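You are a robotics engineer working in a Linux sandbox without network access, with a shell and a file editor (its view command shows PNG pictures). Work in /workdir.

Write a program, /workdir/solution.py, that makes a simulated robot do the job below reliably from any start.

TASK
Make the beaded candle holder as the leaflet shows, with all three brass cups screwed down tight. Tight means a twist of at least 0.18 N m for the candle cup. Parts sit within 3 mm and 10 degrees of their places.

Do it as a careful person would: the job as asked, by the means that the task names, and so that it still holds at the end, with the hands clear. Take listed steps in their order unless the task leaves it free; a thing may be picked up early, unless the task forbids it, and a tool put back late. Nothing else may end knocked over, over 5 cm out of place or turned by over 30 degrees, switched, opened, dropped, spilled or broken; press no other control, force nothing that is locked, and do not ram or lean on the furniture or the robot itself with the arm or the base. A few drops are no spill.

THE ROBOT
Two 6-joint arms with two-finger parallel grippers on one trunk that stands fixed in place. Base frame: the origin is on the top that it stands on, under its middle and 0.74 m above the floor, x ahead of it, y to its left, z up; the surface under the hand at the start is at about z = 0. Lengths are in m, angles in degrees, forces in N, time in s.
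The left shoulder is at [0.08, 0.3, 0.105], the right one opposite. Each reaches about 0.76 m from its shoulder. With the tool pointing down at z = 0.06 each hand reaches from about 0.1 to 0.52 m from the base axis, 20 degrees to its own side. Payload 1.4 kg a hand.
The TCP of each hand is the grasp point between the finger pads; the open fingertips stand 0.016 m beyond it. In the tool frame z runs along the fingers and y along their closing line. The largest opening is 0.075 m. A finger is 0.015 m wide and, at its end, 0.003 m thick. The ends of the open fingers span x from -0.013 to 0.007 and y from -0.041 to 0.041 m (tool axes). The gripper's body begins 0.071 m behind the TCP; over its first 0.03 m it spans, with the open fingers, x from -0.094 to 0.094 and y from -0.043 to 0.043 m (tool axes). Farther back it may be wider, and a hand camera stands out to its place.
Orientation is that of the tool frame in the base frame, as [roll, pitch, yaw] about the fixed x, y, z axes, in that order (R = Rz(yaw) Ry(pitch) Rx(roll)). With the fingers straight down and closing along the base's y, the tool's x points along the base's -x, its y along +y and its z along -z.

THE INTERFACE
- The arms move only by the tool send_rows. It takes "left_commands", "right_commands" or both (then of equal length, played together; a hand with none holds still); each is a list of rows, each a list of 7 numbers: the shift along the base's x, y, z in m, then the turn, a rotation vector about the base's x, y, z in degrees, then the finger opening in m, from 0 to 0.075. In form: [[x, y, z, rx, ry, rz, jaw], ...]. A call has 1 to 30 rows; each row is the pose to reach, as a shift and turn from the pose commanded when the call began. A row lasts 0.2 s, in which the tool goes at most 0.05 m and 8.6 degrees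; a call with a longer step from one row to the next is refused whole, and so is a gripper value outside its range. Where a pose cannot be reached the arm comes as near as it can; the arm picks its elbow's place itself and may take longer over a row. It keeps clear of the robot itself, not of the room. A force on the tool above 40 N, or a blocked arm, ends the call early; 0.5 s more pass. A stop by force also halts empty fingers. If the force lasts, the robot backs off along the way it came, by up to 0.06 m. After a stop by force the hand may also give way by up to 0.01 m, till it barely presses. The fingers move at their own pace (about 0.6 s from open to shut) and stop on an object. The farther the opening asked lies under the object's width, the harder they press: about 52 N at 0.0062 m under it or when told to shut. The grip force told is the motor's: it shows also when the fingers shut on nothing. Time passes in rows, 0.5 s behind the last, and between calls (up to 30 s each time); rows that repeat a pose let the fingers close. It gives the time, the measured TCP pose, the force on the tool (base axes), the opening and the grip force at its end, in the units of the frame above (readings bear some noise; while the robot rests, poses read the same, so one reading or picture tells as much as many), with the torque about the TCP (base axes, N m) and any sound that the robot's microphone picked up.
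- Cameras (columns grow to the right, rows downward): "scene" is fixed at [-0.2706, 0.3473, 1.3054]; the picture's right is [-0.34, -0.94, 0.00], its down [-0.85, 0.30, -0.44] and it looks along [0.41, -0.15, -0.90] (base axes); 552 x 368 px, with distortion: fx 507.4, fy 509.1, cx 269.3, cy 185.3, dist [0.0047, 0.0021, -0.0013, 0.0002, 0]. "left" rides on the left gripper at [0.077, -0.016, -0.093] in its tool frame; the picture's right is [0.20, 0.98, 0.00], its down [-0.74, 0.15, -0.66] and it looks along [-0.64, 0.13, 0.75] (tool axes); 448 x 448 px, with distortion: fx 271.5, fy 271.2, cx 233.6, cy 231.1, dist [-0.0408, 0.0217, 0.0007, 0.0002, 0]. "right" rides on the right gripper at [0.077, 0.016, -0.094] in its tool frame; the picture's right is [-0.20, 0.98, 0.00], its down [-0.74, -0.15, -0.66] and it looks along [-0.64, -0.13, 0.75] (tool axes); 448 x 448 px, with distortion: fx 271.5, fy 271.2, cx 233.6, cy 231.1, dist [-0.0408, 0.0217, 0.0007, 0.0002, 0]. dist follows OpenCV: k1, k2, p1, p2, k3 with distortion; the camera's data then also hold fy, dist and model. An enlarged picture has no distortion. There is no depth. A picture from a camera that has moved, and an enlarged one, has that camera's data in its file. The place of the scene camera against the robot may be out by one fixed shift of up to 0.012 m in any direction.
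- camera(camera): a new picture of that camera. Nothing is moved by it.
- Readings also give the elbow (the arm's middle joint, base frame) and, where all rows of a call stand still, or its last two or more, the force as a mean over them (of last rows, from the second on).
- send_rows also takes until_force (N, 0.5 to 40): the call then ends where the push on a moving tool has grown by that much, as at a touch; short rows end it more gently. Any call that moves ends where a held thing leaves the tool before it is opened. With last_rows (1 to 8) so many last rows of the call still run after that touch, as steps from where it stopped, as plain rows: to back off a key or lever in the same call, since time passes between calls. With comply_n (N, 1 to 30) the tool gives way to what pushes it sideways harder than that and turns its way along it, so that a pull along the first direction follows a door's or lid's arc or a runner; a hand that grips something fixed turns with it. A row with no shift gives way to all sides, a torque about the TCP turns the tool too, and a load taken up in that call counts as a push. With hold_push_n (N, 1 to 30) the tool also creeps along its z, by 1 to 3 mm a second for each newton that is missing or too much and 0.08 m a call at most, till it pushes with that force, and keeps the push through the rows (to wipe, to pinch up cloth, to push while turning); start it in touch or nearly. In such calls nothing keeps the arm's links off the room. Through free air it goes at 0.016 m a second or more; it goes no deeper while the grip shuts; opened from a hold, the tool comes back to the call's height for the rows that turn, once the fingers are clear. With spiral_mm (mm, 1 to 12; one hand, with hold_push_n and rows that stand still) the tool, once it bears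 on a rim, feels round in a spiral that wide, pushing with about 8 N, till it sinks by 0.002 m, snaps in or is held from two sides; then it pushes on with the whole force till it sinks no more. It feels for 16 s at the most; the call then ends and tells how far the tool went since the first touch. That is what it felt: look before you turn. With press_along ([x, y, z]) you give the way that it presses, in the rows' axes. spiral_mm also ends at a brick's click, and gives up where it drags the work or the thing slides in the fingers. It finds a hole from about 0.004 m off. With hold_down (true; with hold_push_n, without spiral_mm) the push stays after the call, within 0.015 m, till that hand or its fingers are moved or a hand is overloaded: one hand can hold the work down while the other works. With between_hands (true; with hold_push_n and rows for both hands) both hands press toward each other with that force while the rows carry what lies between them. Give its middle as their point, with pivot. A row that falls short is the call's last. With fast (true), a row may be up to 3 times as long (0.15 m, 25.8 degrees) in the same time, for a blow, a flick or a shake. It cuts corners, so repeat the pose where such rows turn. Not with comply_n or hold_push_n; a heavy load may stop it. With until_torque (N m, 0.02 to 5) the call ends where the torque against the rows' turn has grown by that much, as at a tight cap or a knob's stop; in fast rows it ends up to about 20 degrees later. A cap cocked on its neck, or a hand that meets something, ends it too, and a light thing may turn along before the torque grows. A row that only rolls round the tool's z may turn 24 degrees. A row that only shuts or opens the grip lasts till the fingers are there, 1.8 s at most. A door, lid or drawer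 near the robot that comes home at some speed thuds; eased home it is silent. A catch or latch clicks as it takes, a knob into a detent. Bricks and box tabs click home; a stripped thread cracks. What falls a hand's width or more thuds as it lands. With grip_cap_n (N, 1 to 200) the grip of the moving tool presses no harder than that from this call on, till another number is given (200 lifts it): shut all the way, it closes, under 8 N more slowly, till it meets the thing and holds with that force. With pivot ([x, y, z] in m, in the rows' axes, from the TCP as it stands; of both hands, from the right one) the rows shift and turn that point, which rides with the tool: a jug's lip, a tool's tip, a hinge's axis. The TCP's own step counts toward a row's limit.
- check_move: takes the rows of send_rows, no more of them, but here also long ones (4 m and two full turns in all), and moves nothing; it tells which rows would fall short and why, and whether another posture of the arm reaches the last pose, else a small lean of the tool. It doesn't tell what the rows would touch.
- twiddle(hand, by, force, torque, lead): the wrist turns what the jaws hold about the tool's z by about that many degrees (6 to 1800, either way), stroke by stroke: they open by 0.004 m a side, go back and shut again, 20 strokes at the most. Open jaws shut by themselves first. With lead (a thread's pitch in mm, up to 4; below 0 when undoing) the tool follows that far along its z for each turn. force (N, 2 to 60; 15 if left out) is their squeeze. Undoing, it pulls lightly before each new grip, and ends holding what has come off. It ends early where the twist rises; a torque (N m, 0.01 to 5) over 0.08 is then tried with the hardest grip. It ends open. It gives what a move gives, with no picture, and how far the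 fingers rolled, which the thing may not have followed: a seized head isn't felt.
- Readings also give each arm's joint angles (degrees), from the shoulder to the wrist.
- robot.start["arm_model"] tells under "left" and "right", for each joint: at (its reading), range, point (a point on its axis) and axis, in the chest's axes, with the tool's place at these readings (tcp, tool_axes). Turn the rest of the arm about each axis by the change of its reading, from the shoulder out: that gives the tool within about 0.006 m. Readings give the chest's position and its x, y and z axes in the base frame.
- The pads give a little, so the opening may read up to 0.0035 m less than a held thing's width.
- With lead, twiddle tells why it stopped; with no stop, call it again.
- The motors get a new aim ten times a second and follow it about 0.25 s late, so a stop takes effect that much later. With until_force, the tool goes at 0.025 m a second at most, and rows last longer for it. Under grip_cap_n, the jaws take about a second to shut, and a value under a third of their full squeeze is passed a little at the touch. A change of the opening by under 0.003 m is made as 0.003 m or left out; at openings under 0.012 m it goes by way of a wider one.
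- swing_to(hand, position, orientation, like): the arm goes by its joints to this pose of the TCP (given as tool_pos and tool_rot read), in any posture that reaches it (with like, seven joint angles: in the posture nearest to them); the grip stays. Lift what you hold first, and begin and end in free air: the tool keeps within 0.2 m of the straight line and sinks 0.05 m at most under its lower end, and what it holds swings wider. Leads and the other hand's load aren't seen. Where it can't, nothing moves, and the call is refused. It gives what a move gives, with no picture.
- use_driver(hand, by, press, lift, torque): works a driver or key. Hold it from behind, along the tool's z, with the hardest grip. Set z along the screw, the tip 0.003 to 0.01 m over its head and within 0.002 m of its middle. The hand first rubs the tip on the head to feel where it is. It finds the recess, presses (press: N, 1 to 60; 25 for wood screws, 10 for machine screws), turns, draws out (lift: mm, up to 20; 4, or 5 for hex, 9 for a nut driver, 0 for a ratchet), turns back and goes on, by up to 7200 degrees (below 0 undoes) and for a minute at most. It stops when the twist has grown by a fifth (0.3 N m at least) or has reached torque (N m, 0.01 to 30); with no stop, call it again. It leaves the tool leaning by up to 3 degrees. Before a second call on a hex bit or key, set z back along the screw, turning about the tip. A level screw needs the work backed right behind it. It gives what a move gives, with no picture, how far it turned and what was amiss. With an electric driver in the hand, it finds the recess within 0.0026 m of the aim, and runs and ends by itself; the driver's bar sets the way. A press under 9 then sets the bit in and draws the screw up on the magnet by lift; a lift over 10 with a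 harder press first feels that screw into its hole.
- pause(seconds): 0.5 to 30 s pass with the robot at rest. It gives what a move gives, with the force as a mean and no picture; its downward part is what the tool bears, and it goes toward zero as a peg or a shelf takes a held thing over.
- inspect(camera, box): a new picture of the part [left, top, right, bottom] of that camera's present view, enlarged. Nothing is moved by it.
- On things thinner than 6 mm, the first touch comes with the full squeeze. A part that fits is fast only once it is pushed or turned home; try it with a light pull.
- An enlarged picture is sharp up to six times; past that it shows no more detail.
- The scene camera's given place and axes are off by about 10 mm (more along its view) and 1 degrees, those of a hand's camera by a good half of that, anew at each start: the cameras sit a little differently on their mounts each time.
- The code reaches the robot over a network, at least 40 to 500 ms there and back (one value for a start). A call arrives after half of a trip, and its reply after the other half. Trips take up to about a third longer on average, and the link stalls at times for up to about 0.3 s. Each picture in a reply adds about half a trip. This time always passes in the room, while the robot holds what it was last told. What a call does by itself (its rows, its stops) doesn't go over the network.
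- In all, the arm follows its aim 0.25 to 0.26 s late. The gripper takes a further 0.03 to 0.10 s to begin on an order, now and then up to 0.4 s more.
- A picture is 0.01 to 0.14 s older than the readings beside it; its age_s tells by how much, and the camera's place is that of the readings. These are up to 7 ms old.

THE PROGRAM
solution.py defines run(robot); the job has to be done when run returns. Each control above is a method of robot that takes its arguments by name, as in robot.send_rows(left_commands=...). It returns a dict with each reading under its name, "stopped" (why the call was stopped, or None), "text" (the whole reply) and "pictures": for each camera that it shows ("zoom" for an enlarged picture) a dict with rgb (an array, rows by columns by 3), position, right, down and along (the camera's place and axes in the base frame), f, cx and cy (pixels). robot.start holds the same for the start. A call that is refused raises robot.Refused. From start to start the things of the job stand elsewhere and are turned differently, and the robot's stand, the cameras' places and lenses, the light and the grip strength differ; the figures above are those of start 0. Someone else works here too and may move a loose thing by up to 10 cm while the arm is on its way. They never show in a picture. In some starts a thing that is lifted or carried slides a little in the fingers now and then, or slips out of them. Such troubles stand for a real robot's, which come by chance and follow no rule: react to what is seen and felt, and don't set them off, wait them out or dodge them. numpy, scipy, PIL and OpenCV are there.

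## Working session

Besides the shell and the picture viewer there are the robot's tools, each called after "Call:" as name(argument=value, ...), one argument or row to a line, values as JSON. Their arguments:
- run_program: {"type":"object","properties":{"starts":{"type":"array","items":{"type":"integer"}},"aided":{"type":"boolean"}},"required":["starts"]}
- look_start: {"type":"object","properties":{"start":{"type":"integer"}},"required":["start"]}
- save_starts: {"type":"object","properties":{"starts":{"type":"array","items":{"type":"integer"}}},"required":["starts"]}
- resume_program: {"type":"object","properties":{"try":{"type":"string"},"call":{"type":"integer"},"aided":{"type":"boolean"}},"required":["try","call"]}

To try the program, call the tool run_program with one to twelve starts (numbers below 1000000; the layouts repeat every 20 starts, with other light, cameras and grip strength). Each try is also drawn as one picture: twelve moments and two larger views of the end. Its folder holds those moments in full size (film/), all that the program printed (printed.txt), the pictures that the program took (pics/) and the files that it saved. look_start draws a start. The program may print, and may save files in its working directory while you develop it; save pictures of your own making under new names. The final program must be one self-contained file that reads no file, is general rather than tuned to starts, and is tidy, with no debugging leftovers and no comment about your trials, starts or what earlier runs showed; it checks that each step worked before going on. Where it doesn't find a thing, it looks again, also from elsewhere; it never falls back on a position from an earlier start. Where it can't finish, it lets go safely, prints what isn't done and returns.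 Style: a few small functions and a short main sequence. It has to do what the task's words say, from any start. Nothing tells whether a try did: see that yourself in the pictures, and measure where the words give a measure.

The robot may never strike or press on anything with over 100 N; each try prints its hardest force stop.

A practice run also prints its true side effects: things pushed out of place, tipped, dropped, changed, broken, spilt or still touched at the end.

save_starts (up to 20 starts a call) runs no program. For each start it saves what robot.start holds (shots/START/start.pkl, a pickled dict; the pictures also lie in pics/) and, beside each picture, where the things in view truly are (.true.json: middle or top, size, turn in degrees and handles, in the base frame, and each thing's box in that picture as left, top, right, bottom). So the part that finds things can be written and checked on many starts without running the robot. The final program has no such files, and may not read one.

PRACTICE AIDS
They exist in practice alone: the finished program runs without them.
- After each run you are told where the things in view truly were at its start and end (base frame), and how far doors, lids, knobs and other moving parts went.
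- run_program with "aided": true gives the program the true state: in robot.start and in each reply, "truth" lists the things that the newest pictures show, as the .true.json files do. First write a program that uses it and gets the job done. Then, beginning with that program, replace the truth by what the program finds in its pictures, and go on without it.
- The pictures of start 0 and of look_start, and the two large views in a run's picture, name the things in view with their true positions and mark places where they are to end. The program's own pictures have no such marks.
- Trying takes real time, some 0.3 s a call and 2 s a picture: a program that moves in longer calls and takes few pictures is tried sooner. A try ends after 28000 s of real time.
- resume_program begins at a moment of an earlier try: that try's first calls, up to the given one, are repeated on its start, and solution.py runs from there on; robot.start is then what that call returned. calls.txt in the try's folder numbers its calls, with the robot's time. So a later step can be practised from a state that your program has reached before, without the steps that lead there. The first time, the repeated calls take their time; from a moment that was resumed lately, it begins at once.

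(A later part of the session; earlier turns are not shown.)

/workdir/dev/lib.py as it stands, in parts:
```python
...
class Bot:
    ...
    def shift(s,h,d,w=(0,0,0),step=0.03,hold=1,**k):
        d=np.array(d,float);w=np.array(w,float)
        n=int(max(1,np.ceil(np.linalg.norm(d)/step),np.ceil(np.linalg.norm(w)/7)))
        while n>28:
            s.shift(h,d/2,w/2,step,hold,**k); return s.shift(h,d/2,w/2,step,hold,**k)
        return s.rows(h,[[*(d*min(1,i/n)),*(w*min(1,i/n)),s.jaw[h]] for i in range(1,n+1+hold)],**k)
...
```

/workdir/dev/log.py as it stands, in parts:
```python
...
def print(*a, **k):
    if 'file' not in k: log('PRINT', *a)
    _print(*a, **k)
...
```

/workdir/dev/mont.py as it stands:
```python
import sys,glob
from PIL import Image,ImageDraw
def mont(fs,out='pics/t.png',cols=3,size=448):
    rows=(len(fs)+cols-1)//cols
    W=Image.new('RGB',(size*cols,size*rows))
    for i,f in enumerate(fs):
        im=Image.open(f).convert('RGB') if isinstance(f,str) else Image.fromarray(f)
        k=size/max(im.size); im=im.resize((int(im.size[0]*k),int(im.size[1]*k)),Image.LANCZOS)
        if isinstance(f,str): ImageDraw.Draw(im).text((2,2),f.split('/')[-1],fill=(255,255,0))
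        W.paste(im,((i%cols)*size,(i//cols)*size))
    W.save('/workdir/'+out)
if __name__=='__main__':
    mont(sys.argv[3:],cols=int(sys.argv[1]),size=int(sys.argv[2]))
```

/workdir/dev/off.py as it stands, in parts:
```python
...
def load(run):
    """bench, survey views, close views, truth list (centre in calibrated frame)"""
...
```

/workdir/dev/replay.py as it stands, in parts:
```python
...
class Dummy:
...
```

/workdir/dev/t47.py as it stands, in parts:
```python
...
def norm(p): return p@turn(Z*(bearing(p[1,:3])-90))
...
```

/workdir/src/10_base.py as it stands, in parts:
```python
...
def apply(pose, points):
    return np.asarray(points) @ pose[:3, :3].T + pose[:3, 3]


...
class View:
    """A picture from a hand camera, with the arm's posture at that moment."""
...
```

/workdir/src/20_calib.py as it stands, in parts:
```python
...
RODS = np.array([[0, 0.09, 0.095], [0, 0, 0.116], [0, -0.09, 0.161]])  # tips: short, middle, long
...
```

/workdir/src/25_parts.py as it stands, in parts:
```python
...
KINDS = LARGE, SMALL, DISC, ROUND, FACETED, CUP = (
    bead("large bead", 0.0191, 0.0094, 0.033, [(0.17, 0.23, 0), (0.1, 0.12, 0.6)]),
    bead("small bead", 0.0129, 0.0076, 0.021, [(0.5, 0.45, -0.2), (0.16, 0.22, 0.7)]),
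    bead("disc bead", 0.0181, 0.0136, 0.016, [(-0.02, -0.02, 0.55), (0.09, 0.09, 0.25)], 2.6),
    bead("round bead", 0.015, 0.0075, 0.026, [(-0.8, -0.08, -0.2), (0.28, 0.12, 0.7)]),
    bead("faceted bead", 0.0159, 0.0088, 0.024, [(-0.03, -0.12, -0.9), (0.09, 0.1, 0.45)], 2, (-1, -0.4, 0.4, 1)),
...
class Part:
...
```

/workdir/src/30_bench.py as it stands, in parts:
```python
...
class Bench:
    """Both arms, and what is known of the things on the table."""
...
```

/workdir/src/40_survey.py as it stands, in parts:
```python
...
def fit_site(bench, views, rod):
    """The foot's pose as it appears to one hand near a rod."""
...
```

```bash
cd /workdir; cat dev/replay.py | head -60; cat dev/t67.py; grep -n "class Bench" -A45 src/*.py | head -90; grep -n "class View" -A30 src/*.py | head -60
```

```text
import os; os.environ['OMP_NUM_THREADS']=os.environ['OPENBLAS_NUM_THREADS']='1'
"""rebuild views of an unaided run from its pictures: R=Replay(run,start)"""
from off import *
import os
cv2.setNumThreads(1)
class Dummy:
    def __init__(s,start): s.start=start
class Replay:
    def __init__(s,run,start):
        s.dir=f'/workdir/runs/{run}_start{start}/pics'; st=pickle.load(open(f'/workdir/shots/{start}/start.pkl','rb'))
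        s.b=Bench(Dummy(st)); s.arms={a.hand:a for a in s.b.arms}
        s.names=sorted((f[:-4] for f in os.listdir(s.dir) if f.endswith('png') and not f.startswith('000')),key=lambda f:int(f.split('_')[0]))
    def view(s,name,opening,hand=None):
        if not isinstance(name,str): name=next(n for n in s.names if int(n.split('_')[0])==name)
        p=json.load(open(f'{s.dir}/{name}.json')); p['rgb']=cv2.imread(f'{s.dir}/{name}.png')[...,::-1]
        a=s.arms[hand or name.split('_')[1]]; c=shift(p['position']); M=np.column_stack([p['right'],p['down'],p['along']]); u,_,vt=np.linalg.svd(M); c[:3,:3]=u@vt
        t=c@inverse(a.wide_view.given_mount); R=t[:3,:3]
        a.reply={a.hand+'_tool_pos':t[:3,3],a.hand+'_tool_rot':np.degrees([np.arctan2(R[2,1],R[2,2]),-np.arcsin(R[2,0]),np.arctan2(R[1,0],R[0,0])]),a.hand+'_opening':opening}
        return View(a,p)
    def survey(s,fit=True):
        views,tips,hand,z,op=[],[],None,[],.075
        for n in s.names:
            k=n.split('_')[1]
            if k=='zoom':
                if len(tips)>=2 : break
                z.append(s.view(n,(.016,.038,.06)[len(z)],hand))
                if len(z)==3: tips.append(fingertips_in(z)); z=[]; op=.06
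            else:
                if k!=hand: op=.075
                hand=k; views.append(s.view(n,op))
        s.views,s.tips=views,sum(tips,[])
        if not fit: return
        s.b.foot,s.b.board=calibrate(s.b.arms,views,s.tips); s.b.leaflet=spot_leaflet(s.b,views)
def draw(sight,kind,pose):
    im=u8(sight.view); dots(im,sight.pixels(pose,sight.edges(kind,pose)[0])); return im

RUNS=[(d.split('/')[-1][:3],int(d.split('start')[-1])) for r in ('032','039','040','044','046','049') for d in sorted(glob.glob(f'/workdir/runs/{r}_start*'))]
def true_foot(start):
    for c in('scene','left','right'):
        for t in json.load(open(f'/workdir/shots/{start}/pics/000_{c}.true.json'))['things']:
            if t['name']=='slate foot': return np.array(t['centre'][:2])
"""stress the calibration: python t67.py PART SEED SCALE"""
from replay import *
out={}; K=float(sys.argv[3])
for run_,start in RUNS[int(sys.argv[1])::2]:
    R=Replay(run_,start); R.survey(False); b=R.b; V=R.views; rng=np.random.default_rng(start+1000*int(sys.argv[2])); T=true_foot(start)
    for a in b.arms:
        dq=rng.normal(0,1,6)*[.5,.6,.7,3,1.5,3]*K
        for v in V+[t[0] for t in R.tips]:
            if v.arm is a: v.q=v.q+dq
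    s0,first=spot_foot(V[:9]); own=[spot_foot([v for v in V if v.arm is a]) for a in b.arms]
    try: b.foot,b.board=calibrate(b.arms,V,R.tips)
    except Trouble as e: print(start,'TROUBLE',e,[o[0] for o in own]); continue
    sh=[share_of_rods([v for v in V if v.arm is a],b.foot,rod_points()) for a in b.arms]
    print(start,'BAD' if min(sh)<.6 else 'ok','%.2f %.2f'%tuple(sh),'first %.2f'%s0,((first[:2]-T)*1e3).round(),'own',*['%.2f %s'%(o[0],((o[1][:2]-T)*1e3).round()) for o in own],'fit',((b.foot[:2,3]-T)*1e3).round(),len(R.tips),flush=True)
    out[start]=(b.foot,b.board,spot_leaflet(b,V),[a.error for a in b.arms])
if K==0: pickle.dump(out,open(f'/tmp/cal{sys.argv[1]}.pkl','wb'))
src/30_bench.py:39:class Bench:
src/30_bench.py-40-    """Both arms, and what is known of the things on the table."""
src/30_bench.py-41-
src/30_bench.py-42-    def __init__(self, robot):
src/30_bench.py-43-        self.arms = [Arm(robot, hand) for hand in SHOULDER]
src/30_bench.py-44-        self.foot = self.board = self.leaflet = None
src/30_bench.py-45-        self.loose, self.stacks = [], [[], [], []]
src/30_bench.py-46-        self.tried = []  # the grasps that were tried for the present part
src/30_bench.py-47-        self.lookouts = itertools.cycle((1, 0.8, 0.9))  # each look round is from other places
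src/30_bench.py-48-
src/30_bench.py-49-    def other(self, arm):
src/30_bench.py-50-        return self.arms[arm is self.arms[0]]
src/30_bench.py-51-
src/30_bench.py-52-    def ground(self, points):
src/30_bench.py-53-        """Height of the foot, the board or the table under points."""
src/30_bench.py-54-        foot, board = (np.asarray(points)[..., :2] @ pose[:2, :2] - pose[:2, 3] @ pose[:2, :2]
src/30_bench.py-55-                       for pose in (self.foot, self.board))
src/30_bench.py-56-        return np.where(beyond(foot, FOOT_HALF) < 0, FOOT_TOP, BOARD_TOP * (beyond(board, BOARD_HALF) < 0))
src/30_bench.py-57-
src/30_bench.py-58-    def stack_top(self, rod):
src/30_bench.py-59-        return FOOT_TOP + sum(kind.height for kind in self.stacks[rod])
src/30_bench.py-60-
src/30_bench.py-61-    def bare_rods(self):
src/30_bench.py-62-        return rod_points([self.stack_top(rod) for rod in range(len(RODS))])
src/30_bench.py-63-
src/30_bench.py-64-    def stacked(self):
src/30_bench.py-65-        """The parts on the rods, with their poses on the foot."""
src/30_bench.py-66-        return [Part(kind, shift([x, y, FOOT_TOP + sum(k.height for k in stack[:n]) + kind.height / 2]))
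src/30_bench.py-67-                for (x, y, _), stack in zip(RODS, self.stacks) for n, kind in enumerate(stack)]
src/30_bench.py-68-
src/30_bench.py-69-    def posts(self, ignore):
src/30_bench.py-70-        """Upright cylinders round what stands on the table: x, y, radius and height."""
src/30_bench.py-71-        rows = [(0, 0, 0.05, 2)] + [(*arm.base()[:2, 3], 0.045, 0.12) for arm in self.arms]
src/30_bench.py-72-        rows += [(*part.pose[:2, 3], part.kind.bulk, part.pose[2, 3] + part.kind.bulk)
src/30_bench.py-73-                 for part in self.loose if part not in ignore]
src/30_bench.py-74-        for rod, tip in enumerate(apply(self.foot, RODS)):
src/30_bench.py-75-            rows.append((*tip[:2], ROD_RADIUS, tip[2]))
src/30_bench.py-76-            if rod not in ignore and self.stacks[rod]:
src/30_bench.py-77-                rows.append((*tip[:2], CUP.radius, self.stack_top(rod)))
src/30_bench.py-78-        return np.array(rows)
src/30_bench.py-79-
src/30_bench.py-80-    def distance(self, points, ignore=()):
src/30_bench.py-81-        """How far points are at least from what stands on the table, but for some parts or stacks."""
src/30_bench.py-82-        posts = self.posts(ignore)
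src/30_bench.py-83-        aside = np.linalg.norm(points[:, None, :2] - posts[:, :2], axis=2) - posts[:, 2]
src/30_bench.py-84-        to_posts = np.maximum(aside, points[:, 2:] - posts[:, 3]).min(1)
src/10_base.py:125:class View:
src/10_base.py-126-    """A picture from a hand camera, with the arm's posture at that moment."""
src/10_base.py-127-
src/10_base.py-128-    def __init__(self, arm, picture):
src/10_base.py-129-        self.arm, self.q, self.opening, self.load = arm, arm.joints(), arm.opening(), arm.load
src/10_base.py-130-        self.rgb = picture["rgb"].astype(np.float32)
src/10_base.py-131-        self.focal = np.array([picture["f"], picture.get("fy", picture["f"])])
src/10_base.py-132-        self.middle = np.array([picture["cx"], picture["cy"]]) - 0.5  # counted from the first pixel's middle
src/10_base.py-133-        self.dist = np.array(picture.get("dist", np.zeros(5)), float)
src/10_base.py-134-        given = shift(picture["position"])
src/10_base.py-135-        given[:3, :3] = np.column_stack([picture["right"], picture["down"], picture["along"]])
src/10_base.py-136-        self.given_mount = inverse(arm.read_pose()) @ given
src/10_base.py-137-
src/10_base.py-138-    def mount(self):
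src/10_base.py-139-        """The camera's pose on the tool."""
src/10_base.py-140-        return shift(self.arm.error[11:14]) @ self.given_mount @ turn(self.arm.error[14:17])
src/10_base.py-141-
src/10_base.py-142-    def tool(self):
src/10_base.py-143-        return self.arm.pose_at(self.q)
src/10_base.py-144-
src/10_base.py-145-    def camera(self):
src/10_base.py-146-        return self.tool() @ self.mount()
src/10_base.py-147-
src/10_base.py-148-    def project(self, points, camera=None):
src/10_base.py-149-        """Pixels of points; those outside the lens's field land far off the picture."""
src/10_base.py-150-        local = apply(inverse(self.camera() if camera is None else camera), points)
src/10_base.py-151-        xy = np.clip(local[..., :2] / np.maximum(local[..., 2:], 1e-4), -3, 3)
src/10_base.py-152-        k1, k2, p1, p2, _ = self.dist
src/10_base.py-153-        r2 = (xy ** 2).sum(-1, keepdims=True)
src/10_base.py-154-        xy = xy * (1 + k1 * r2 + k2 * r2 ** 2 + 2 * (xy @ [p2, p1])[..., None]) + r2 * [p2, p1]
src/10_base.py-155-        return xy * self.focal + self.middle
```

```bash
cd /workdir/dev; cat off.py | head -30; cat > t70.py <<'E'
"""wrong placements of the foot: what fit_site makes of them"""
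from replay import *
import off
G=fit_site.__globals__
K={k.name:k for k in KINDS}
st=pickle.load(open(sorted(glob.glob('/workdir/shots/*/start.pkl'))[0],'rb'))
rng=np.random.default_rng(int(sys.argv[1])); files=sorted(glob.glob('/workdir/runs/057_*/keep_*.pkl')); rng.shuffle(files)
rec={}
G['keep_site']=lambda *a:None
def lg(*a,**k):
    if a[0]=='  site': rec['site']=k['site'][1]; rec['agree']=a[4]
    if a[0]=='  rods': rec['share']=a[3]; rec['exp']=a[2]
G['log']=lg
for f in files[:int(sys.argv[2])]:
    foot,stacks,rod,V=pickle.load(open(f,'rb')); b=Bench(Dummy(st)); A={a.hand:a for a in b.arms}
    b.stacks=[[K[k] for k in s] for s in stacks]; views=[]
    for d in V:
        v=View.__new__(View); v.__dict__.update(d); v.arm=A[d['arm']]; v.arm.error=d['error']; v.rgb=cv2.imdecode(d['rgb'],1).astype('f4'); v.load=d['load'] and Part(K[d['load'][0]],d['load'][1]); views.append(v)
    b.foot=foot
    try: good=fit_site(b,views,rod)
    except Trouble: continue
    s0=rec['share']
    for dist in (.012,.025):
        a=rng.uniform(0,2*np.pi); b.foot=shift([dist*np.cos(a),dist*np.sin(a),0])@foot; rec.clear()
        try: fit_site(b,views,rod); ok=True
        except Trouble: ok=False
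        err=np.linalg.norm(apply(rec['site'],RODS[rod])-apply(good,RODS[rod]))*1e3
        print(f[-27:],len(views),sum(map(len,stacks)),'d',dist,'passes' if ok else 'refused','err %.1f'%err,'agree',rec['agree'],'share %.2f (%.2f) of'%(rec.get('share',-1),s0),rec.get('exp'),flush=True)
E
(timeout 500 python t70.py 1 40 > /tmp/w1.txt 2>&1 & timeout 500 python t70.py 2 40 > /tmp/w2.txt 2>&1; wait); cat /tmp/w1.txt /tmp/w2.txt | awk '$6=="passes" && $8>1.5' | sort -k12 -n | cut -c1-120; cat /tmp/w1.txt /tmp/w2.txt | awk '{print $6, ($8>1.5)}' | sort | uniq -c; tail -3 /tmp/w1.txt
```

```text
"""offline helpers: exec src, rebuild views"""
import glob,pickle,sys,time,json
sys.path.insert(0,'/workdir/dev')
from mont import mont
for f in sorted(glob.glob('/workdir/src/*.py')): exec(compile(open(f).read(),f,'exec'))
def log(*a,**k): pass
np.set_printoptions(precision=4,suppress=True,linewidth=170)
def mkarm(h,err=None):
    a=Arm.__new__(Arm);a.hand=h;a.error=np.zeros(17) if err is None else err;a.load=None;return a
def mkview(d,arms):
    v=View.__new__(View);v.__dict__.update(d);v.arm=arms[d['arm']];v.load=None;v.rgb=d['rgb'].astype('f4');return v
def dots(im,U,c=(255,0,0),k=1):
    for u in np.reshape(U,(-1,2)):
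        if abs(u).max()<5e3: cv2.circle(im,(int(round(u[0]*16)),int(round(u[1]*16))),k*16,c,-1,cv2.LINE_AA,4)
def truth(s):
    L={}
    for c in('scene','left','right'):
        for t in json.load(open(f'/workdir/shots/{s%20}/pics/000_{c}.true.json'))['things']: L[t['name'],tuple(t['centre'])]=t
    return list(L.values())
def load(run):
    """bench, survey views, close views, truth list (centre in calibrated frame)"""
    f=sorted(glob.glob(f'/workdir/runs/{run}/state_*.pkl'),key=lambda f:int(f.split('_')[-1][:-4]))[0]
    d,T=pickle.load(open(f,'rb'));b=Bench.__new__(Bench);b.__dict__.update(d)
    arms={e['hand']:mkarm(e['hand'],e['error']) for e in d['arms']};b.arms=list(arms.values());b.loose=[]
    V=[mkview(x,arms) for x in pickle.load(open(f'/workdir/runs/{run}/views.pkl','rb'))]
    try: C=[mkview(x,arms) for x in pickle.load(open(f'/workdir/runs/{run}/close.pkl','rb'))]
    except FileNotFoundError: C=[]
    tf=[t for t in T if t['name']=='slate foot'][0]['centre']
    for t in T: t['p']=apply(b.foot,np.array(t['centre'])-[tf[0],tf[1],0])
    return b,V,C,T
/057_start231/keep_0304.pkl 2 2 d 0.025 passes err 23.6 agree 50 share 0.08 (0.99) of 131
/057_start246/keep_0182.pkl 2 1 d 0.025 passes err 21.4 agree 81 share 0.08 (0.86) of 139
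/057_start231/keep_0084.pkl 2 0 d 0.025 passes err 21.4 agree 82 share 0.10 (0.99) of 113
/057_start252/keep_0156.pkl 2 2 d 0.025 passes err 15.9 agree 230 share 0.10 (0.91) of 131
/057_start249/keep_0278.pkl 2 4 d 0.012 passes err 10.6 agree 131 share 0.12 (0.99) of 84
/057_start233/keep_0153.pkl 1 1 d 0.025 passes err 26.7 agree 39 share 0.13 (0.90) of 78
/057_start233/keep_0280.pkl 2 5 d 0.025 passes err 20.9 agree 118 share 0.13 (0.97) of 83
/057_start231/keep_0232.pkl 6 2 d 0.025 passes err 18.7 agree 475 share 0.14 (0.96) of 280
/057_start246/keep_0220.pkl 2 2 d 0.025 passes err 25.9 agree 95 share 0.14 (1.00) of 104
/057_start231/keep_0448.pkl 2 6 d 0.012 passes err 12.0 agree 183 share 0.15 (1.00) of 70
/057_start231/keep_0448.pkl 2 6 d 0.025 passes err 25.7 agree 71 share 0.15 (1.00) of 68
/057_start233/keep_0280.pkl 2 5 d 0.012 passes err 11.1 agree 187 share 0.15 (0.97) of 88
/057_start246/keep_0160.pkl 1 1 d 0.025 passes err 24.6 agree 36 share 0.15 (0.87) of 70
/057_start246/keep_0166.pkl 1 1 d 0.025 passes err 24.5 agree 43 share 0.15 (0.99) of 69
/057_start249/keep_0307.pkl 2 5 d 0.012 passes err 11.6 agree 74 share 0.15 (0.95) of 70
/057_start255/keep_0205.pkl 2 3 d 0.012 passes err 8.9 agree 195 share 0.15 (0.98) of 69
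/057_start249/keep_0307.pkl 2 5 d 0.025 passes err 28.8 agree 56 share 0.16 (0.95) of 62
/057_start233/keep_0213.pkl 2 3 d 0.012 passes err 9.7 agree 220 share 0.18 (1.00) of 65
/057_start231/keep_0343.pkl 2 3 d 0.012 passes err 14.1 agree 126 share 0.19 (1.00) of 50
/057_start231/keep_0343.pkl 2 3 d 0.025 passes err 25.2 agree 151 share 0.19 (1.00) of 50
/057_start231/keep_0481.pkl 2 7 d 0.012 passes err 7.2 agree 298 share 0.20 (0.98) of 49
/057_start233/keep_0213.pkl 2 3 d 0.025 passes err 24.6 agree 131 share 0.20 (1.00) of 47
/057_start246/keep_0085.pkl 1 0 d 0.025 passes err 24.7 agree 44 share 0.20 (0.88) of 47
/057_start246/keep_0103.pkl 1 0 d 0.025 passes err 26.2 agree 42 share 0.20 (0.73) of 47
/057_start246/keep_0283.pkl 1 4 d 0.025 passes err 25.0 agree 59 share 0.20 (0.85) of 49
/057_start249/keep_0126.pkl 1 0 d 0.012 passes err 12.0 agree 42 share 0.20 (0.97) of 47
/057_start249/keep_0126.pkl 1 0 d 0.025 passes err 24.1 agree 32 share 0.20 (0.97) of 47
/057_start249/keep_0378.pkl 2 7 d 0.012 passes err 13.1 agree 105 share 0.20 (0.94) of 48
/057_start231/keep_0481.pkl 2 7 d 0.025 passes err 29.9 agree 58 share 0.21 (0.98) of 46
/057_start249/keep_0274.pkl 1 4 d 0.012 passes err 8.7 agree 74 share 0.21 (1.00) of 45
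/057_start233/keep_0210.pkl 1 3 d 0.012 passes err 9.3 agree 128 share 0.22 (0.90) of 43
/057_start231/keep_0428.pkl 1 5 d 0.025 passes err 25.0 agree 61 share 0.23 (0.82) of 44
/057_start249/keep_0274.pkl 1 4 d 0.025 passes err 24.8 agree 56 share 0.23 (1.00) of 48
/057_start255/keep_0164.pkl 1 2 d 0.025 passes err 23.3 agree 71 share 0.23 (1.00) of 67
/057_start255/keep_0205.pkl 2 3 d 0.025 passes err 25.6 agree 133 share 0.23 (0.98) of 82
/057_start249/keep_0290.pkl 1 4 d 0.012 passes err 13.1 agree 74 share 0.24 (0.91) of 37
/057_start246/keep_0085.pkl 1 0 d 0.012 passes err 6.1 agree 43 share 0.25 (0.88) of 47
/057_start231/keep_0445.pkl 1 6 d 0.012 passes err 10.3 agree 108 share 0.26 (1.00) of 35
/057_start231/keep_0445.pkl 1 6 d 0.025 passes err 23.6 agree 58 share 0.26 (1.00) of 34
/057_start231/keep_0515.pkl 2 8 d 0.012 passes err 14.2 agree 91 share 0.26 (1.00) of 35
/057_start246/keep_0417.pkl 2 8 d 0.012 passes err 12.4 agree 125 share 0.26 (1.00) of 38
/057_start249/keep_0378.pkl 2 7 d 0.025 passes err 19.6 agree 89 share 0.26 (0.94) of 34
/057_start255/keep_0444.pkl 2 8 d 0.012 passes err 11.1 agree 50 share 0.26 (0.96) of 34
/057_start231/keep_0515.pkl 2 8 d 0.025 passes err 25.6 agree 50 share 0.27 (1.00) of 36
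/057_start246/keep_0362.pkl 1 6 d 0.012 passes err 7.9 agree 115 share 0.27 (0.76) of 33
/057_start252/keep_0099.pkl 1 0 d 0.025 passes err 17.0 agree 28 share 0.27 (0.90) of 76
/057_start255/keep_0444.pkl 2 8 d 0.025 passes err 26.0 agree 54 share 0.30 (0.96) of 28
/057_start246/keep_0362.pkl 1 6 d 0.025 passes err 22.1 agree 101 share 0.31 (0.76) of 27
/057_start249/keep_0143.pkl 1 0 d 0.025 passes err 12.2 agree 48 share 0.31 (0.98) of 88
/057_start231/keep_0340.pkl 1 3 d 0.025 passes err 29.2 agree 41 share 0.32 (1.00) of 25
/057_start246/keep_0269.pkl 1 3 d 0.025 passes err 22.6 agree 39 share 0.32 (0.76) of 25
/057_start255/keep_0315.pkl 1 4 d 0.012 passes err 12.6 agree 109 share 0.32 (0.90) of 25
/057_start255/keep_0386.pkl 1 6 d 0.025 passes err 29.3 agree 75 share 0.32 (0.77) of 25
/057_start255/keep_0421.pkl 1 7 d 0.012 passes err 11.2 agree 128 share 0.32 (0.92) of 26
/057_start255/keep_0421.pkl 1 7 d 0.025 passes err 25.1 agree 31 share 0.32 (0.92) of 26
/057_start249/keep_0374.pkl 1 7 d 0.012 passes err 12.5 agree 75 share 0.34 (1.00) of 23
/057_start255/keep_0315.pkl 1 4 d 0.025 passes err 25.3 agree 35 share 0.34 (0.90) of 23
/057_start246/keep_0269.pkl 1 3 d 0.012 passes err 12.4 agree 56 share 0.35 (0.76) of 25
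/057_start249/keep_0337.pkl 1 6 d 0.025 passes err 25.5 agree 54 share 0.35 (1.00) of 22
/057_start252/keep_0230.pkl 2 4 d 0.012 passes err 11.6 agree 166 share 0.35 (0.90) of 93
/057_start249/keep_0278.pkl 2 4 d 0.025 passes err 25.9 agree 117 share 0.36 (0.99) of 89
/057_start249/keep_0374.pkl 1 7 d 0.025 passes err 26.5 agree 37 share 0.36 (1.00) of 21
/057_start252/keep_0422.pkl 2 8 d 0.012 passes err 10.1 agree 55 share 0.37 (1.00) of 34
/057_start246/keep_0430.pkl 1 8 d 0.025 passes err 27.3 agree 45 share 0.39 (0.77) of 19
/057_start249/keep_0407.pkl 1 8 d 0.012 passes err 14.1 agree 87 share 0.39 (1.00) of 19
/057_start233/keep_0101.pkl 1 0 d 0.025 passes err 10.0 agree 60 share 0.40 (1.01) of 65
/057_start233/keep_0392.pkl 1 8 d 0.012 passes err 14.9 agree 54 share 0.40 (1.00) of 18
/057_start233/keep_0392.pkl 1 8 d 0.012 passes err 11.2 agree 52 share 0.41 (1.00) of 17
/057_start233/keep_0392.pkl 1 8 d 0.025 passes err 24.8 agree 46 share 0.41 (1.00) of 17
/057_start233/keep_0210.pkl 1 3 d 0.025 passes err 24.6 agree 156 share 0.42 (0.90) of 40
/057_start233/keep_0445.pkl 2 9 d 0.025 passes err 22.7 agree 95 share 0.43 (0.70) of 16
/057_start249/keep_0307.pkl 2 5 d 0.012 passes err 14.8 agree 95 share 0.46 (0.95) of 64
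/057_start233/keep_0328.pkl 1 6 d 0.025 passes err 23.5 agree 48 share 0.48 (0.80) of 13
/057_start249/keep_0160.pkl 1 0 d 0.025 passes err 5.2 agree 76 share 0.52 (0.90) of 85
/057_start246/keep_0166.pkl 1 1 d 0.012 passes err 12.7 agree 108 share 0.53 (0.99) of 65
/057_start255/keep_0386.pkl 1 6 d 0.012 passes err 9.2 agree 144 share 0.54 (0.77) of 14
/057_start231/keep_0693.pkl 2 11 d 0.025 passes err 27.2 agree 174 share 0.55 (0.85) of 10
/057_start246/keep_0601.pkl 2 11 d 0.012 passes err 10.6 agree 395 share 0.55 (0.86) of 10
/057_start246/keep_0601.pkl 2 11 d 0.025 passes err 23.8 agree 359 share 0.55 (0.86) of 10
/057_start249/keep_0290.pkl 1 4 d 0.025 passes err 22.2 agree 58 share 0.56 (0.91) of 29
/057_start233/keep_0153.pkl 1 1 d 0.012 passes err 8.6 agree 106 share 0.57 (0.90) of 76
/057_start252/keep_0470.pkl 1 9 d 0.012 passes err 11.1 agree 52 share 0.57 (0.70) of 9
/057_start255/keep_0475.pkl 1 9 d 0.025 passes err 20.8 agree 32 share 0.57 (0.96) of 9
/057_start233/keep_0153.pkl 1 1 d 0.012 passes err 8.9 agree 103 share 0.58 (0.90) of 76
/057_start233/keep_0153.pkl 1 1 d 0.025 passes err 20.9 agree 68 share 0.58 (0.90) of 76
/057_start233/keep_0138.pkl 2 1 d 0.012 passes err 13.0 agree 144 share 0.60 (0.99) of 140
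/057_start233/keep_0473.pkl 2 10 d 0.012 passes err 10.3 agree 252 share 0.60 (0.90) of 8
/057_start233/keep_0473.pkl 2 10 d 0.025 passes err 24.6 agree 203 share 0.60 (0.90) of 8
/057_start249/keep_0213.pkl 2 2 d 0.025 passes err 19.8 agree 129 share 0.62 (0.97) of 130
/057_start249/keep_0244.pkl 1 3 d 0.012 passes err 11.4 agree 126 share 0.62 (0.99) of 56
/057_start231/keep_0238.pkl 1 2 d 0.025 passes err 32.8 agree 52 share 0.63 (1.00) of 58
/057_start249/keep_0244.pkl 1 3 d 0.025 passes err 23.2 agree 84 share 0.63 (0.99) of 56
/057_start233/keep_0328.pkl 1 6 d 0.012 passes err 11.8 agree 150 share 0.64 (0.80) of 24
/057_start246/keep_0480.pkl 2 10 d 0.012 passes err 10.0 agree 200 share 0.65 (0.95) of 8
/057_start231/keep_0693.pkl 2 11 d 0.012 passes err 13.2 agree 308 share 0.67 (0.85) of 9
/057_start246/keep_0480.pkl 2 10 d 0.025 passes err 25.1 agree 72 share 0.67 (0.95) of 6
/057_start231/keep_0235.pkl 1 2 d 0.025 passes err 26.5 agree 27 share 0.69 (0.96) of 47
/057_start252/keep_0470.pkl 1 9 d 0.025 passes err 27.7 agree 79 share 0.70 (0.70) of 11
/057_start233/keep_0689.pkl 1 11 d 0.025 passes err 27.4 agree 159 share 0.71 (0.80) of 5
/057_start246/keep_0598.pkl 1 11 d 0.025 passes err 30.6 agree 118 share 0.71 (0.88) of 5
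/057_start249/keep_0580.pkl 1 11 d 0.012 passes err 14.3 agree 172 share 0.71 (0.82) of 5
/057_start249/keep_0580.pkl 1 11 d 0.025 passes err 26.7 agree 134 share 0.71 (0.82) of 5
/057_start252/keep_0596.pkl 1 11 d 0.025 passes err 27.5 agree 102 share 0.71 (0.80) of 5
/057_start255/keep_0766.pkl 1 11 d 0.012 passes err 9.9 agree 178 share 0.71 (0.82) of 5
/057_start255/keep_0766.pkl 1 11 d 0.025 passes err 28.0 agree 110 share 0.71 (0.82) of 5
/057_start231/keep_0235.pkl 1 2 d 0.012 passes err 2.2 agree 130 share 0.74 (0.96) of 58
/057_start246/keep_0430.pkl 1 8 d 0.012 passes err 10.4 agree 103 share 0.74 (0.77) of 19
/057_start233/keep_0469.pkl 1 10 d 0.012 passes err 5.5 agree 108 share 0.75 (1.00) of 4
/057_start233/keep_0469.pkl 1 10 d 0.025 passes err 25.1 agree 76 share 0.75 (1.00) of 4
/057_start255/keep_0807.pkl 2 12 d 0.025 passes err 25.6 agree 67 share 0.75 (0.87) of 4
/057_start255/keep_0823.pkl 2 12 d 0.012 passes err 12.9 agree 65 share 0.75 (1.00) of 4
/057_start233/keep_0445.pkl 2 9 d 0.012 passes err 6.5 agree 251 share 0.76 (0.70) of 21
/057_start231/keep_0428.pkl 1 5 d 0.012 passes err 7.8 agree 210 share 0.79 (0.82) of 44
/057_start233/keep_0689.pkl 1 11 d 0.012 passes err 9.0 agree 151 share 0.80 (0.80) of 3
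/057_start233/keep_0689.pkl 1 11 d 0.012 passes err 9.5 agree 220 share 0.80 (0.80) of 3
/057_start233/keep_0689.pkl 1 11 d 0.025 passes err 25.0 agree 93 share 0.80 (0.80) of 3
/057_start246/keep_0818.pkl 1 12 d 0.012 passes err 12.2 agree 97 share 0.80 (0.80) of 3
/057_start246/keep_0818.pkl 1 12 d 0.025 passes err 28.4 agree 83 share 0.80 (0.80) of 3
/057_start252/keep_0691.pkl 1 11 d 0.012 passes err 12.2 agree 159 share 0.80 (0.80) of 3
/057_start252/keep_0691.pkl 1 11 d 0.025 passes err 22.5 agree 58 share 0.80 (0.80) of 3
/057_start246/keep_0598.pkl 1 11 d 0.012 passes err 1.9 agree 325 share 0.81 (0.88) of 4
/057_start246/keep_0283.pkl 1 4 d 0.012 passes err 5.8 agree 150 share 0.84 (0.85) of 49
/057_start231/keep_0918.pkl 1 12 d 0.012 passes err 15.4 agree 59 share 0.86 (0.80) of 2
/057_start231/keep_0918.pkl 1 12 d 0.025 passes err 28.9 agree 40 share 0.86 (0.80) of 2
/057_start252/keep_0596.pkl 1 11 d 0.012 passes err 6.8 agree 171 share 0.86 (0.80) of 2
/057_start246/keep_0160.pkl 1 1 d 0.012 passes err 3.1 agree 132 share 0.88 (0.87) of 78
/057_start255/keep_0475.pkl 1 9 d 0.012 passes err 17.8 agree 142 share 0.91 (0.96) of 11
/057_start249/keep_0337.pkl 1 6 d 0.012 passes err 8.5 agree 175 share 0.94 (1.00) of 23
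     18 passes 0
    128 passes 1
     14 refused 1
/057_start255/keep_0807.pkl 2 12 d 0.025 passes err 25.6 agree 67 share 0.75 (0.87) of 4
/057_start231/keep_0238.pkl 1 2 d 0.012 passes err 0.5 agree 190 share 1.00 (1.00) of 58
/057_start231/keep_0238.pkl 1 2 d 0.025 passes err 32.8 agree 52 share 0.63 (1.00) of 58
```

```bash
cd /workdir; ls -la src; wc -l src/*; cat src/5*.py src/6*.py
```

```text
total 112
drwxr-xr-x  2 agent agent  4096 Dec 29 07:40 .
drwxr-xr-x 11 agent agent  4096 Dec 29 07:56 ..
-rw-r--r--  1 agent agent 13921 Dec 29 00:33 10_base.py
-rw-r--r--  1 agent agent 12700 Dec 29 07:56 20_calib.py
-rw-r--r--  1 agent agent 11166 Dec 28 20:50 25_parts.py
-rw-r--r--  1 agent agent  8452 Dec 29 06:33 30_bench.py
-rw-r--r--  1 agent agent  3528 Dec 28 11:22 35_find.py
-rw-r--r--  1 agent agent  6421 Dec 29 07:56 40_survey.py
-rw-r--r--  1 agent agent  8624 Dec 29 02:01 50_plan.py
-rw-r--r--  1 agent agent  6658 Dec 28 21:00 60_handle.py
-rw-r--r--  1 agent agent 10878 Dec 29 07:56 70_assemble.py
-rw-r--r--  1 agent agent  2660 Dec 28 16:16 80_main.py
  340 src/10_base.py
  249 src/20_calib.py
  202 src/25_parts.py
  161 src/30_bench.py
   65 src/35_find.py
  131 src/40_survey.py
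  177 src/50_plan.py
  153 src/60_handle.py
  226 src/70_assemble.py
   80 src/80_main.py
 1784 total


# ---------------------------------------------------------------- choosing grasps

HOVER, OVER_TIP, JAW_ROOM = 0.05, 0.006, 0.014
ROD_LEANS = (25, 30, 35, 40, 20)  # of the fingers to a part's axis, for putting it on a rod
DETOUR_LEANS = (15, 0, 30, -10, -20, 40, -30, 50, -40, 60, -50, 70, -60, 80, -70)
GROUND_LEANS = (-20, 38)  # the least and the most with which the hand can stand a part down
EASY_REACH = 0.23  # at this distance from the arm's base the hand can lean both ways
TWISTS = np.arange(-60, 61, 10)


def merit(bench, arm, poses, hand, ignore=()):
    """1 where the arm has ample room at all these poses, 0 or less where it has too little."""
    postures = [arm.joints_for(pose) for pose in poses]
    worst = min(1, (min(map(joint_room, postures)) - 1) / 8)
    for q in postures:
        if worst > 0:
            to_things, to_ground = bench.clearance(arm, q, hand, ignore)
            worst = min(worst, (to_things - 0.002) / 0.012, (to_ground + 0.0005) / 0.0015)
    return worst


def best_of(choices):
    """The choice whose first entry is highest, or None where that is not above zero."""
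    return max((choice for choice in choices if choice and choice[0] > 0), key=lambda choice: choice[0], default=None)


def outward(arm, point):
    """Bearing of a point from the arm's base."""
    return bearing(point - arm.base()[:3, 3])


def twist_of(arm, pose):
    """How far the hand is turned from pointing away from the arm's base."""
    return angle_between(np.cross(pose[:3, 1], Z), (pose - arm.base())[:3, 3] * [1, 1, 0])


def lean_of(load):
    """The fingers' lean to the axis of a held part."""
    return np.degrees(np.arctan2(-load.pose[0, 2], -load.pose[2, 2]))


def alike(a, b, distance=0.02):
    return gap(a, b) < distance and np.linalg.norm(rotation_vector(a @ inverse(b))) < 25


def square_grasps(part, lean):
    """The opening and the tool's poses for gripping a part across its axis, the fingers at a lean to it."""
    ends = [part.pose] + [part.pose @ turn(X * 180)] * (part.kind is not CUP)
    return part.kind.grip_width + JAW_ROOM, [end @ turn(Z * heading) @ part.kind.grip(lean)
                                             for end in ends for heading in range(0, 360, 10)]


def rough_grasps(part, lean):
    """The same for gripping it as if it were a ball."""
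    return 2 * part.kind.bulk + 0.01, [shift(part.pose[:3, 3]) @ attitude(heading, lean) @ shift(Z * -back)
                                       for back in (0.008, 0.0115) for heading in range(0, 360, 10)]


class Grasp:
    def __init__(self, arm, jaw, pose):
        self.arm, self.jaw, self.pose = arm, jaw, pose


def best_grasp(bench, part, arm, jaw, poses):
    """The merit of the best of some grasps of a part, and that grasp."""
    def ease_of(pose):
        ease = 1 - twist_of(arm, pose) / 300 - abs(pose[2, 1]) - abs(pose[:3, 1] @ part.pose[:3, 2]) / 2
        return ease * 0.6 ** sum(alike(pose, old) for old in bench.tried)

    hand, best = hand_spheres(arm, jaw), (0, None)
    poses = [pose for pose in poses if abs(pose[2, 1]) < 0.26 and pose[2, 2] < -0.6]
    for pose in sorted(poses, key=ease_of, reverse=True):
        if ease_of(pose) > best[0]:
            room = merit(bench, arm, [pose, shift(Z * 0.02) @ pose, shift(Z * HOVER) @ pose], hand, [part])
            best = best_of([best, (room * ease_of(pose), Grasp(arm, jaw, pose))]) or best
    return best


def on_rod(foot, rod, height, heading, back=0):
    """Pose of a part whose middle is at a height over a rod's tip, or drawn back from there."""
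    return foot @ shift(RODS[rod] + Z * height) @ turn(Z * heading) @ shift(X * -back)


def seat_height(bench, rod, kind):
    """Height over a rod's tip of the middle of the next part in its place."""
    return bench.stack_top(rod) + kind.height / 2 - RODS[rod, 2]


def waiting(foot, rod, kind, heading):
    """Pose of a part that is held a little before and above a rod, where the camera sees both."""
    return on_rod(foot, rod, kind.height / 2 + 0.02, heading, 0.03) @ turn(Y * -8)


def best_headings(bench, arm, rod, load):
    """The merit, and the least and greatest heading, for putting a held part on a rod. A cup needs a wide range."""
    kind, hand, grip = load.kind, hand_spheres(arm, load.kind.grip_width + JAW_ROOM), inverse(load.pose)
    headings = outward(arm, apply(bench.foot, RODS[rod])) + TWISTS
    heights = kind.height / 2 + OVER_TIP + 0.005, max(seat_height(bench, rod, kind), -0.025)
    rooms = [merit(bench, arm, [on_rod(bench.foot, rod, height, heading) @ grip for height in heights], hand, [rod])
             for heading in headings]
    choices = []
    for first, last in itertools.combinations_with_replacement(range(len(headings)), 2):
        if (kind is CUP) == (last > first) and (first + last) % 2 == 0:
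            ease = min(rooms[first:last + 1]) * (1 - abs(TWISTS[first] + TWISTS[last]) / 600)
            choices.append((ease * ((last - first) / 12 if kind is CUP else 1), headings[first], headings[last]))
    for ease, first, last in sorted(choices, reverse=True):
        if ease > 0 and merit(bench, arm, [waiting(bench.foot, rod, kind, (first + last) / 2) @ grip], hand) > 0.1:
            return ease, first, last
    return 0, None, None


def rod_options(bench, kind, rod):
    """The arms and leans with which a kind of part can be put on a rod: merit, arm, lean, the best first."""
    options = [(best_headings(bench, arm, rod, Part(kind, inverse(kind.grip(lean))))[0] * (1 - abs(lean - 26) / 100),
                arm, lean) for arm in bench.arms for lean in ROD_LEANS]
    options.sort(key=lambda option: -option[0])
    if options[0][0] <= 0:
        raise Trouble("the rod is out of reach")
    return [option for option in options if option[0] > 0.4 * options[0][0]]


def direct_plan(bench, part, options):
    """The merit of the best grasp from which a part can go straight to its rod, and that grasp; or None."""
    best = None
    for ease, arm, lean in options:
        if not best or ease > best[0]:
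            room, grasp = best_grasp(bench, part, arm, *square_grasps(part, lean))
            best = best_of([best, (ease * room * (room > 0.2), grasp)])
    return best


def detour_plan(bench, part):
    """The same for a grasp from which it can be stood down somewhere else."""
    best, styles = None, ((square_grasps, 1), (rough_grasps, 0.2))
    for (grasps, worth), lean, arm in itertools.product(styles, DETOUR_LEANS, bench.arms):
        ease = worth * (1 - abs(lean - 15) / 400 - abs(lean - np.clip(lean, *GROUND_LEANS)) / 70)
        if not best or ease > best[0]:
            room, grasp = best_grasp(bench, part, arm, *grasps(part, lean))
            best = best_of([best, (ease * room, grasp)])
    return best


def free_spots(bench, near):
    """Level places with nothing round them, those nearest to a point first."""
    spots = np.insert(PLAN[50:220:10, 90:450:10].reshape(-1, 2), 2, 0, axis=1)
    spots[:, 2] = bench.ground(spots)
    level = np.all([bench.ground(spots + aside) == spots[:, 2] for aside in rings([(0.028, 0)], 8)], axis=0)
    spots = spots[level & (bench.distance(spots + Z * 0.01) > 0.04)]
    return spots[np.linalg.norm(spots - near, axis=1).argsort()]


def standing_poses(bench, arm, lean):
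    """Free spots, each with a pose of the tool at a lean that puts the held part down there."""
    hand = hand_spheres(arm, arm.opening() + JAW_ROOM)
    for spot in free_spots(bench, apply(arm.base() @ turn(Z * outward(arm, arm.pose()[:3, 3])), X * EASY_REACH)):
        for twist in (0, 30, -30, 60, -60):
            pose = attitude(outward(arm, spot) + twist, lean)
            pose[:3, 3] = spot - [*(pose @ arm.load.pose)[:2, 3], apply(pose, arm.load.points())[:, 2].min()]
            if merit(bench, arm, [shift(Z * 0.004) @ pose, shift(Z * HOVER) @ pose], hand) > 0.7:
                yield spot, pose
                break


def standing_plan(bench, arm, options):
    """The tool's pose for standing the held part down, if possible where it can be taken straight to its rod."""
    kind, choices = arm.load.kind, []
    for lean in np.linspace(np.clip(lean_of(arm.load), *GROUND_LEANS), DETOUR_LEANS[0], 8):
        for spot, pose in standing_poses(bench, arm, lean):
            onward = direct_plan(bench, Part(kind, shift(spot + Z * kind.height / 2)), options)
            choices.append((0.01 + (onward[0] / options[0][0] if onward else 0), pose))
            if choices[-1][0] > 0.7 or not options:
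                break
        if choices:
            return best_of(choices)[1]
    raise Trouble("there is no free spot within reach")


# ---------------------------------------------------------------- picking up and standing down

GRIP_FORCE = 32
EMPTY = 0.011  # fingers that shut farther than this hold no part
CLEAR_SHARE = 0.66  # of a part's edges must show for it to count as seen
FREE_SPREAD = np.array([0.005, 0.005, 0.005, 15, 15])


def find_part(arm, kind, point, span, turns):
    """Takes a close look at a point. Returns the pose of a part of that kind there, or None."""
    tool = arm.pose()
    sight = Sight(arm.close_up(apply(inverse(tool), point), 2 * (kind.bulk + span) + 0.012))
    pose, share = sight.search(kind, [inverse(tool) @ shift(point) @ way for way in turns], span, FREE_SPREAD)
    log("  find", kind.name, (apply(tool, pose[:3, 3]) - point) * 1e3, tilt_of(tool @ pose), share, show=(sight, kind, pose))
    return tool @ pose if share > CLEAR_SHARE else None


def locate(bench, arm, part):
    """Updates a loose part's pose from close by. Returns how much too high this arm places it."""
    pose = find_part(arm, part.kind, part.pose[:3, 3], 0.016, all_turns(part.kind))
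    if pose is not None:
        points = Part(part.kind, pose).points()
        too_high = (points[:, 2] - bench.ground(points)).min()
        if abs(too_high) < 0.02:
            too_high = np.clip(too_high, -0.002, 0.006)
            part.pose = shift(Z * -too_high) @ pose
            return too_high
    raise Trouble(f"the {part.kind.name} is not where it was")


def check_grip(arm):
    if not EMPTY < arm.opening() < 2 * arm.load.kind.bulk + 0.003:
        raise Trouble(f"the {arm.load.kind.name} is not in the fingers")


def held_across(arm):
    return abs(arm.opening() + 0.002 - arm.load.kind.grip_width) < 0.005


def look_at_load(arm):
    """Measures how the held part sits in the fingers."""
    check_grip(arm)
    kind, before = arm.load.kind, arm.load.pose
    sight = Sight(arm.close_up(before[:3, 3], 2 * kind.bulk + 0.025))
    guesses = [before @ turn([x, y, 0]) for x in (0, -12, 12) for y in (0, -12, 12, -24, 24)]
    pose, share = sight.search(kind, guesses, 0.009, np.array([0.002, 0.002, 0.002, 10, 10]))
    if share < CLEAR_SHARE:
        pose, share = sight.search(kind, [before @ way for way in all_turns(kind)], 0.012, FREE_SPREAD)
    log("  load", pose[:3, 3] * 1e3, (pose - before)[:3, 3] * 1e3, angle_between(pose[:3, 2], before[:3, 2]), share,
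        arm.opening(), show=(sight, kind, pose))
    if share < CLEAR_SHARE:
        raise Trouble(f"the {kind.name} is not clearly seen in the fingers")
    if kind is not CUP and pose[:3, 2] @ [-0.3, 0, -1] < 0:
        pose = pose @ turn(X * 180)
    arm.load = Part(kind, pose @ turn(Z * (bearing(pose[1, :3]) - 90)))


def let_go(arm):
    arm.set_jaw(min(max(arm.opening(), arm.load.kind.grip_width) + JAW_ROOM, WIDE))
    arm.load = None


def grasp_plan(bench, part, options):
    """The best grasp for picking a part up, or None."""
    plan = direct_plan(bench, part, options) or detour_plan(bench, part)
    return plan and plan[1]


def hover(bench, part, grasp):
    """Brings the open hand over a grasp and looks at the part. Returns how much too high this arm places it."""
    grasp.arm.set_jaw(grasp.jaw)
    travel(bench, grasp.arm, shift(Z * HOVER) @ grasp.pose)
    return locate(bench, grasp.arm, part)


def pick_up(bench, part, options):
    """Goes over a part, looks, and lifts it with the best grasp. Returns the arm."""
    first = grasp_plan(bench, part, options) or grasp_plan(bench, Part(part.kind, shift(Z * 0.05) @ part.pose), options)
    grasp = first
    try:
        if first:
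            too_high = hover(bench, part, first)
            grasp = grasp_plan(bench, part, options)
        if not grasp:
            raise Trouble(f"the {part.kind.name} cannot be grasped")
        if (grasp.arm, grasp.jaw) != (first.arm, first.jaw) or not alike(first.pose, grasp.pose):
            before, too_high = part.pose, hover(bench, part, grasp)
            grasp.pose = shift((part.pose - before)[:3, 3]) @ grasp.pose
        log("pick", part.kind.name, grasp.arm.hand, part.pose[:3, 3] * 1e3, grasp.jaw * 1e3, too_high * 1e3, np.degrees(np.arccos(-grasp.pose[2, 2])), twist_of(grasp.arm, grasp.pose))
        take(bench, grasp.arm, part, grasp.pose, too_high)
        return grasp.arm
    finally:
        bench.tried += [(grasp or first).pose] if first else []


def take(bench, arm, part, grasp, too_high):
    held, grasp = inverse(grasp) @ part.pose, shift(Z * too_high) @ grasp
    arm.glide(shift(Z * 0.03) @ grasp)
    arm.settle(shift(Z * 0.03) @ grasp, 0.0015)
    for _ in range(2):
        arm.glide(shift(Z * 0.003) @ grasp, 0.007)
        if (arm.pose() - grasp)[2, 3] < 0.01:
            break
    else:
        raise Trouble("something is in the way of the fingers")
    arm.settle(shift(Z * 0.003) @ grasp, 0.001, 2)
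    arm.lower(grasp)
    arm.set_jaw(0, GRIP_FORCE)
    bench.loose.remove(part)
    arm.load = Part(part.kind, held)
    check_grip(arm)
    arm.lift(HOVER)
    look_at_load(arm)


def stand_down(bench, arm, options):
    """Stands the held part on a free spot, as nearly upright as the grasp allows."""
    pose, kind = standing_plan(bench, arm, options), arm.load.kind
    travel(bench, arm, shift(Z * HOVER) @ pose)
    check_grip(arm)
    arm.glide(shift(Z * 0.012) @ pose, 0.008)
    arm.settle(shift(Z * 0.012) @ pose, 0.001, 2)
    arm.lower(shift(Z * 0.0015) @ pose)
    place = (arm.pose() @ arm.load.pose)[:3, 3]
    log("stand", place * 1e3, tilt_of(arm.pose() @ arm.load.pose))
    let_go(arm)
    arm.lift(HOVER)
    bench.loose.append(Part(kind, shift([*place[:2], bench.ground(place) + kind.height / 2])))
    return bench.loose[-1]


def fetch(bench, kind, rod):
    """Gets a part of a kind into a hand that can put it on a rod, by way of the table if need be."""
    options = rod_options(bench, kind, rod)
    parts = [part for part in bench.loose if part.kind is kind]
    if not parts:
        raise Trouble(f"no {kind.name} is to be seen")
    part = max(parts, key=lambda part: (direct_plan(bench, part, options) or [0])[0]
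               - gap(part.pose, bench.foot @ shift(RODS[rod] * 5)) / 2)
    for _ in range(4):
        arm = pick_up(bench, part, options)
        if fit_for_rod(bench, arm, rod):
            return arm
        part = stand_down(bench, arm, options)
    raise Trouble(f"no good grasp of the {kind.name} was found")


def fit_for_rod(bench, arm, rod):
    """Whether the held part can go on a rod as it sits in the fingers."""
    return held_across(arm) and 10 < lean_of(arm.load) < 48 and abs(arm.load.pose[1, 2]) < 0.3 \
        and best_headings(bench, arm, rod, arm.load)[0] > 0.08
```

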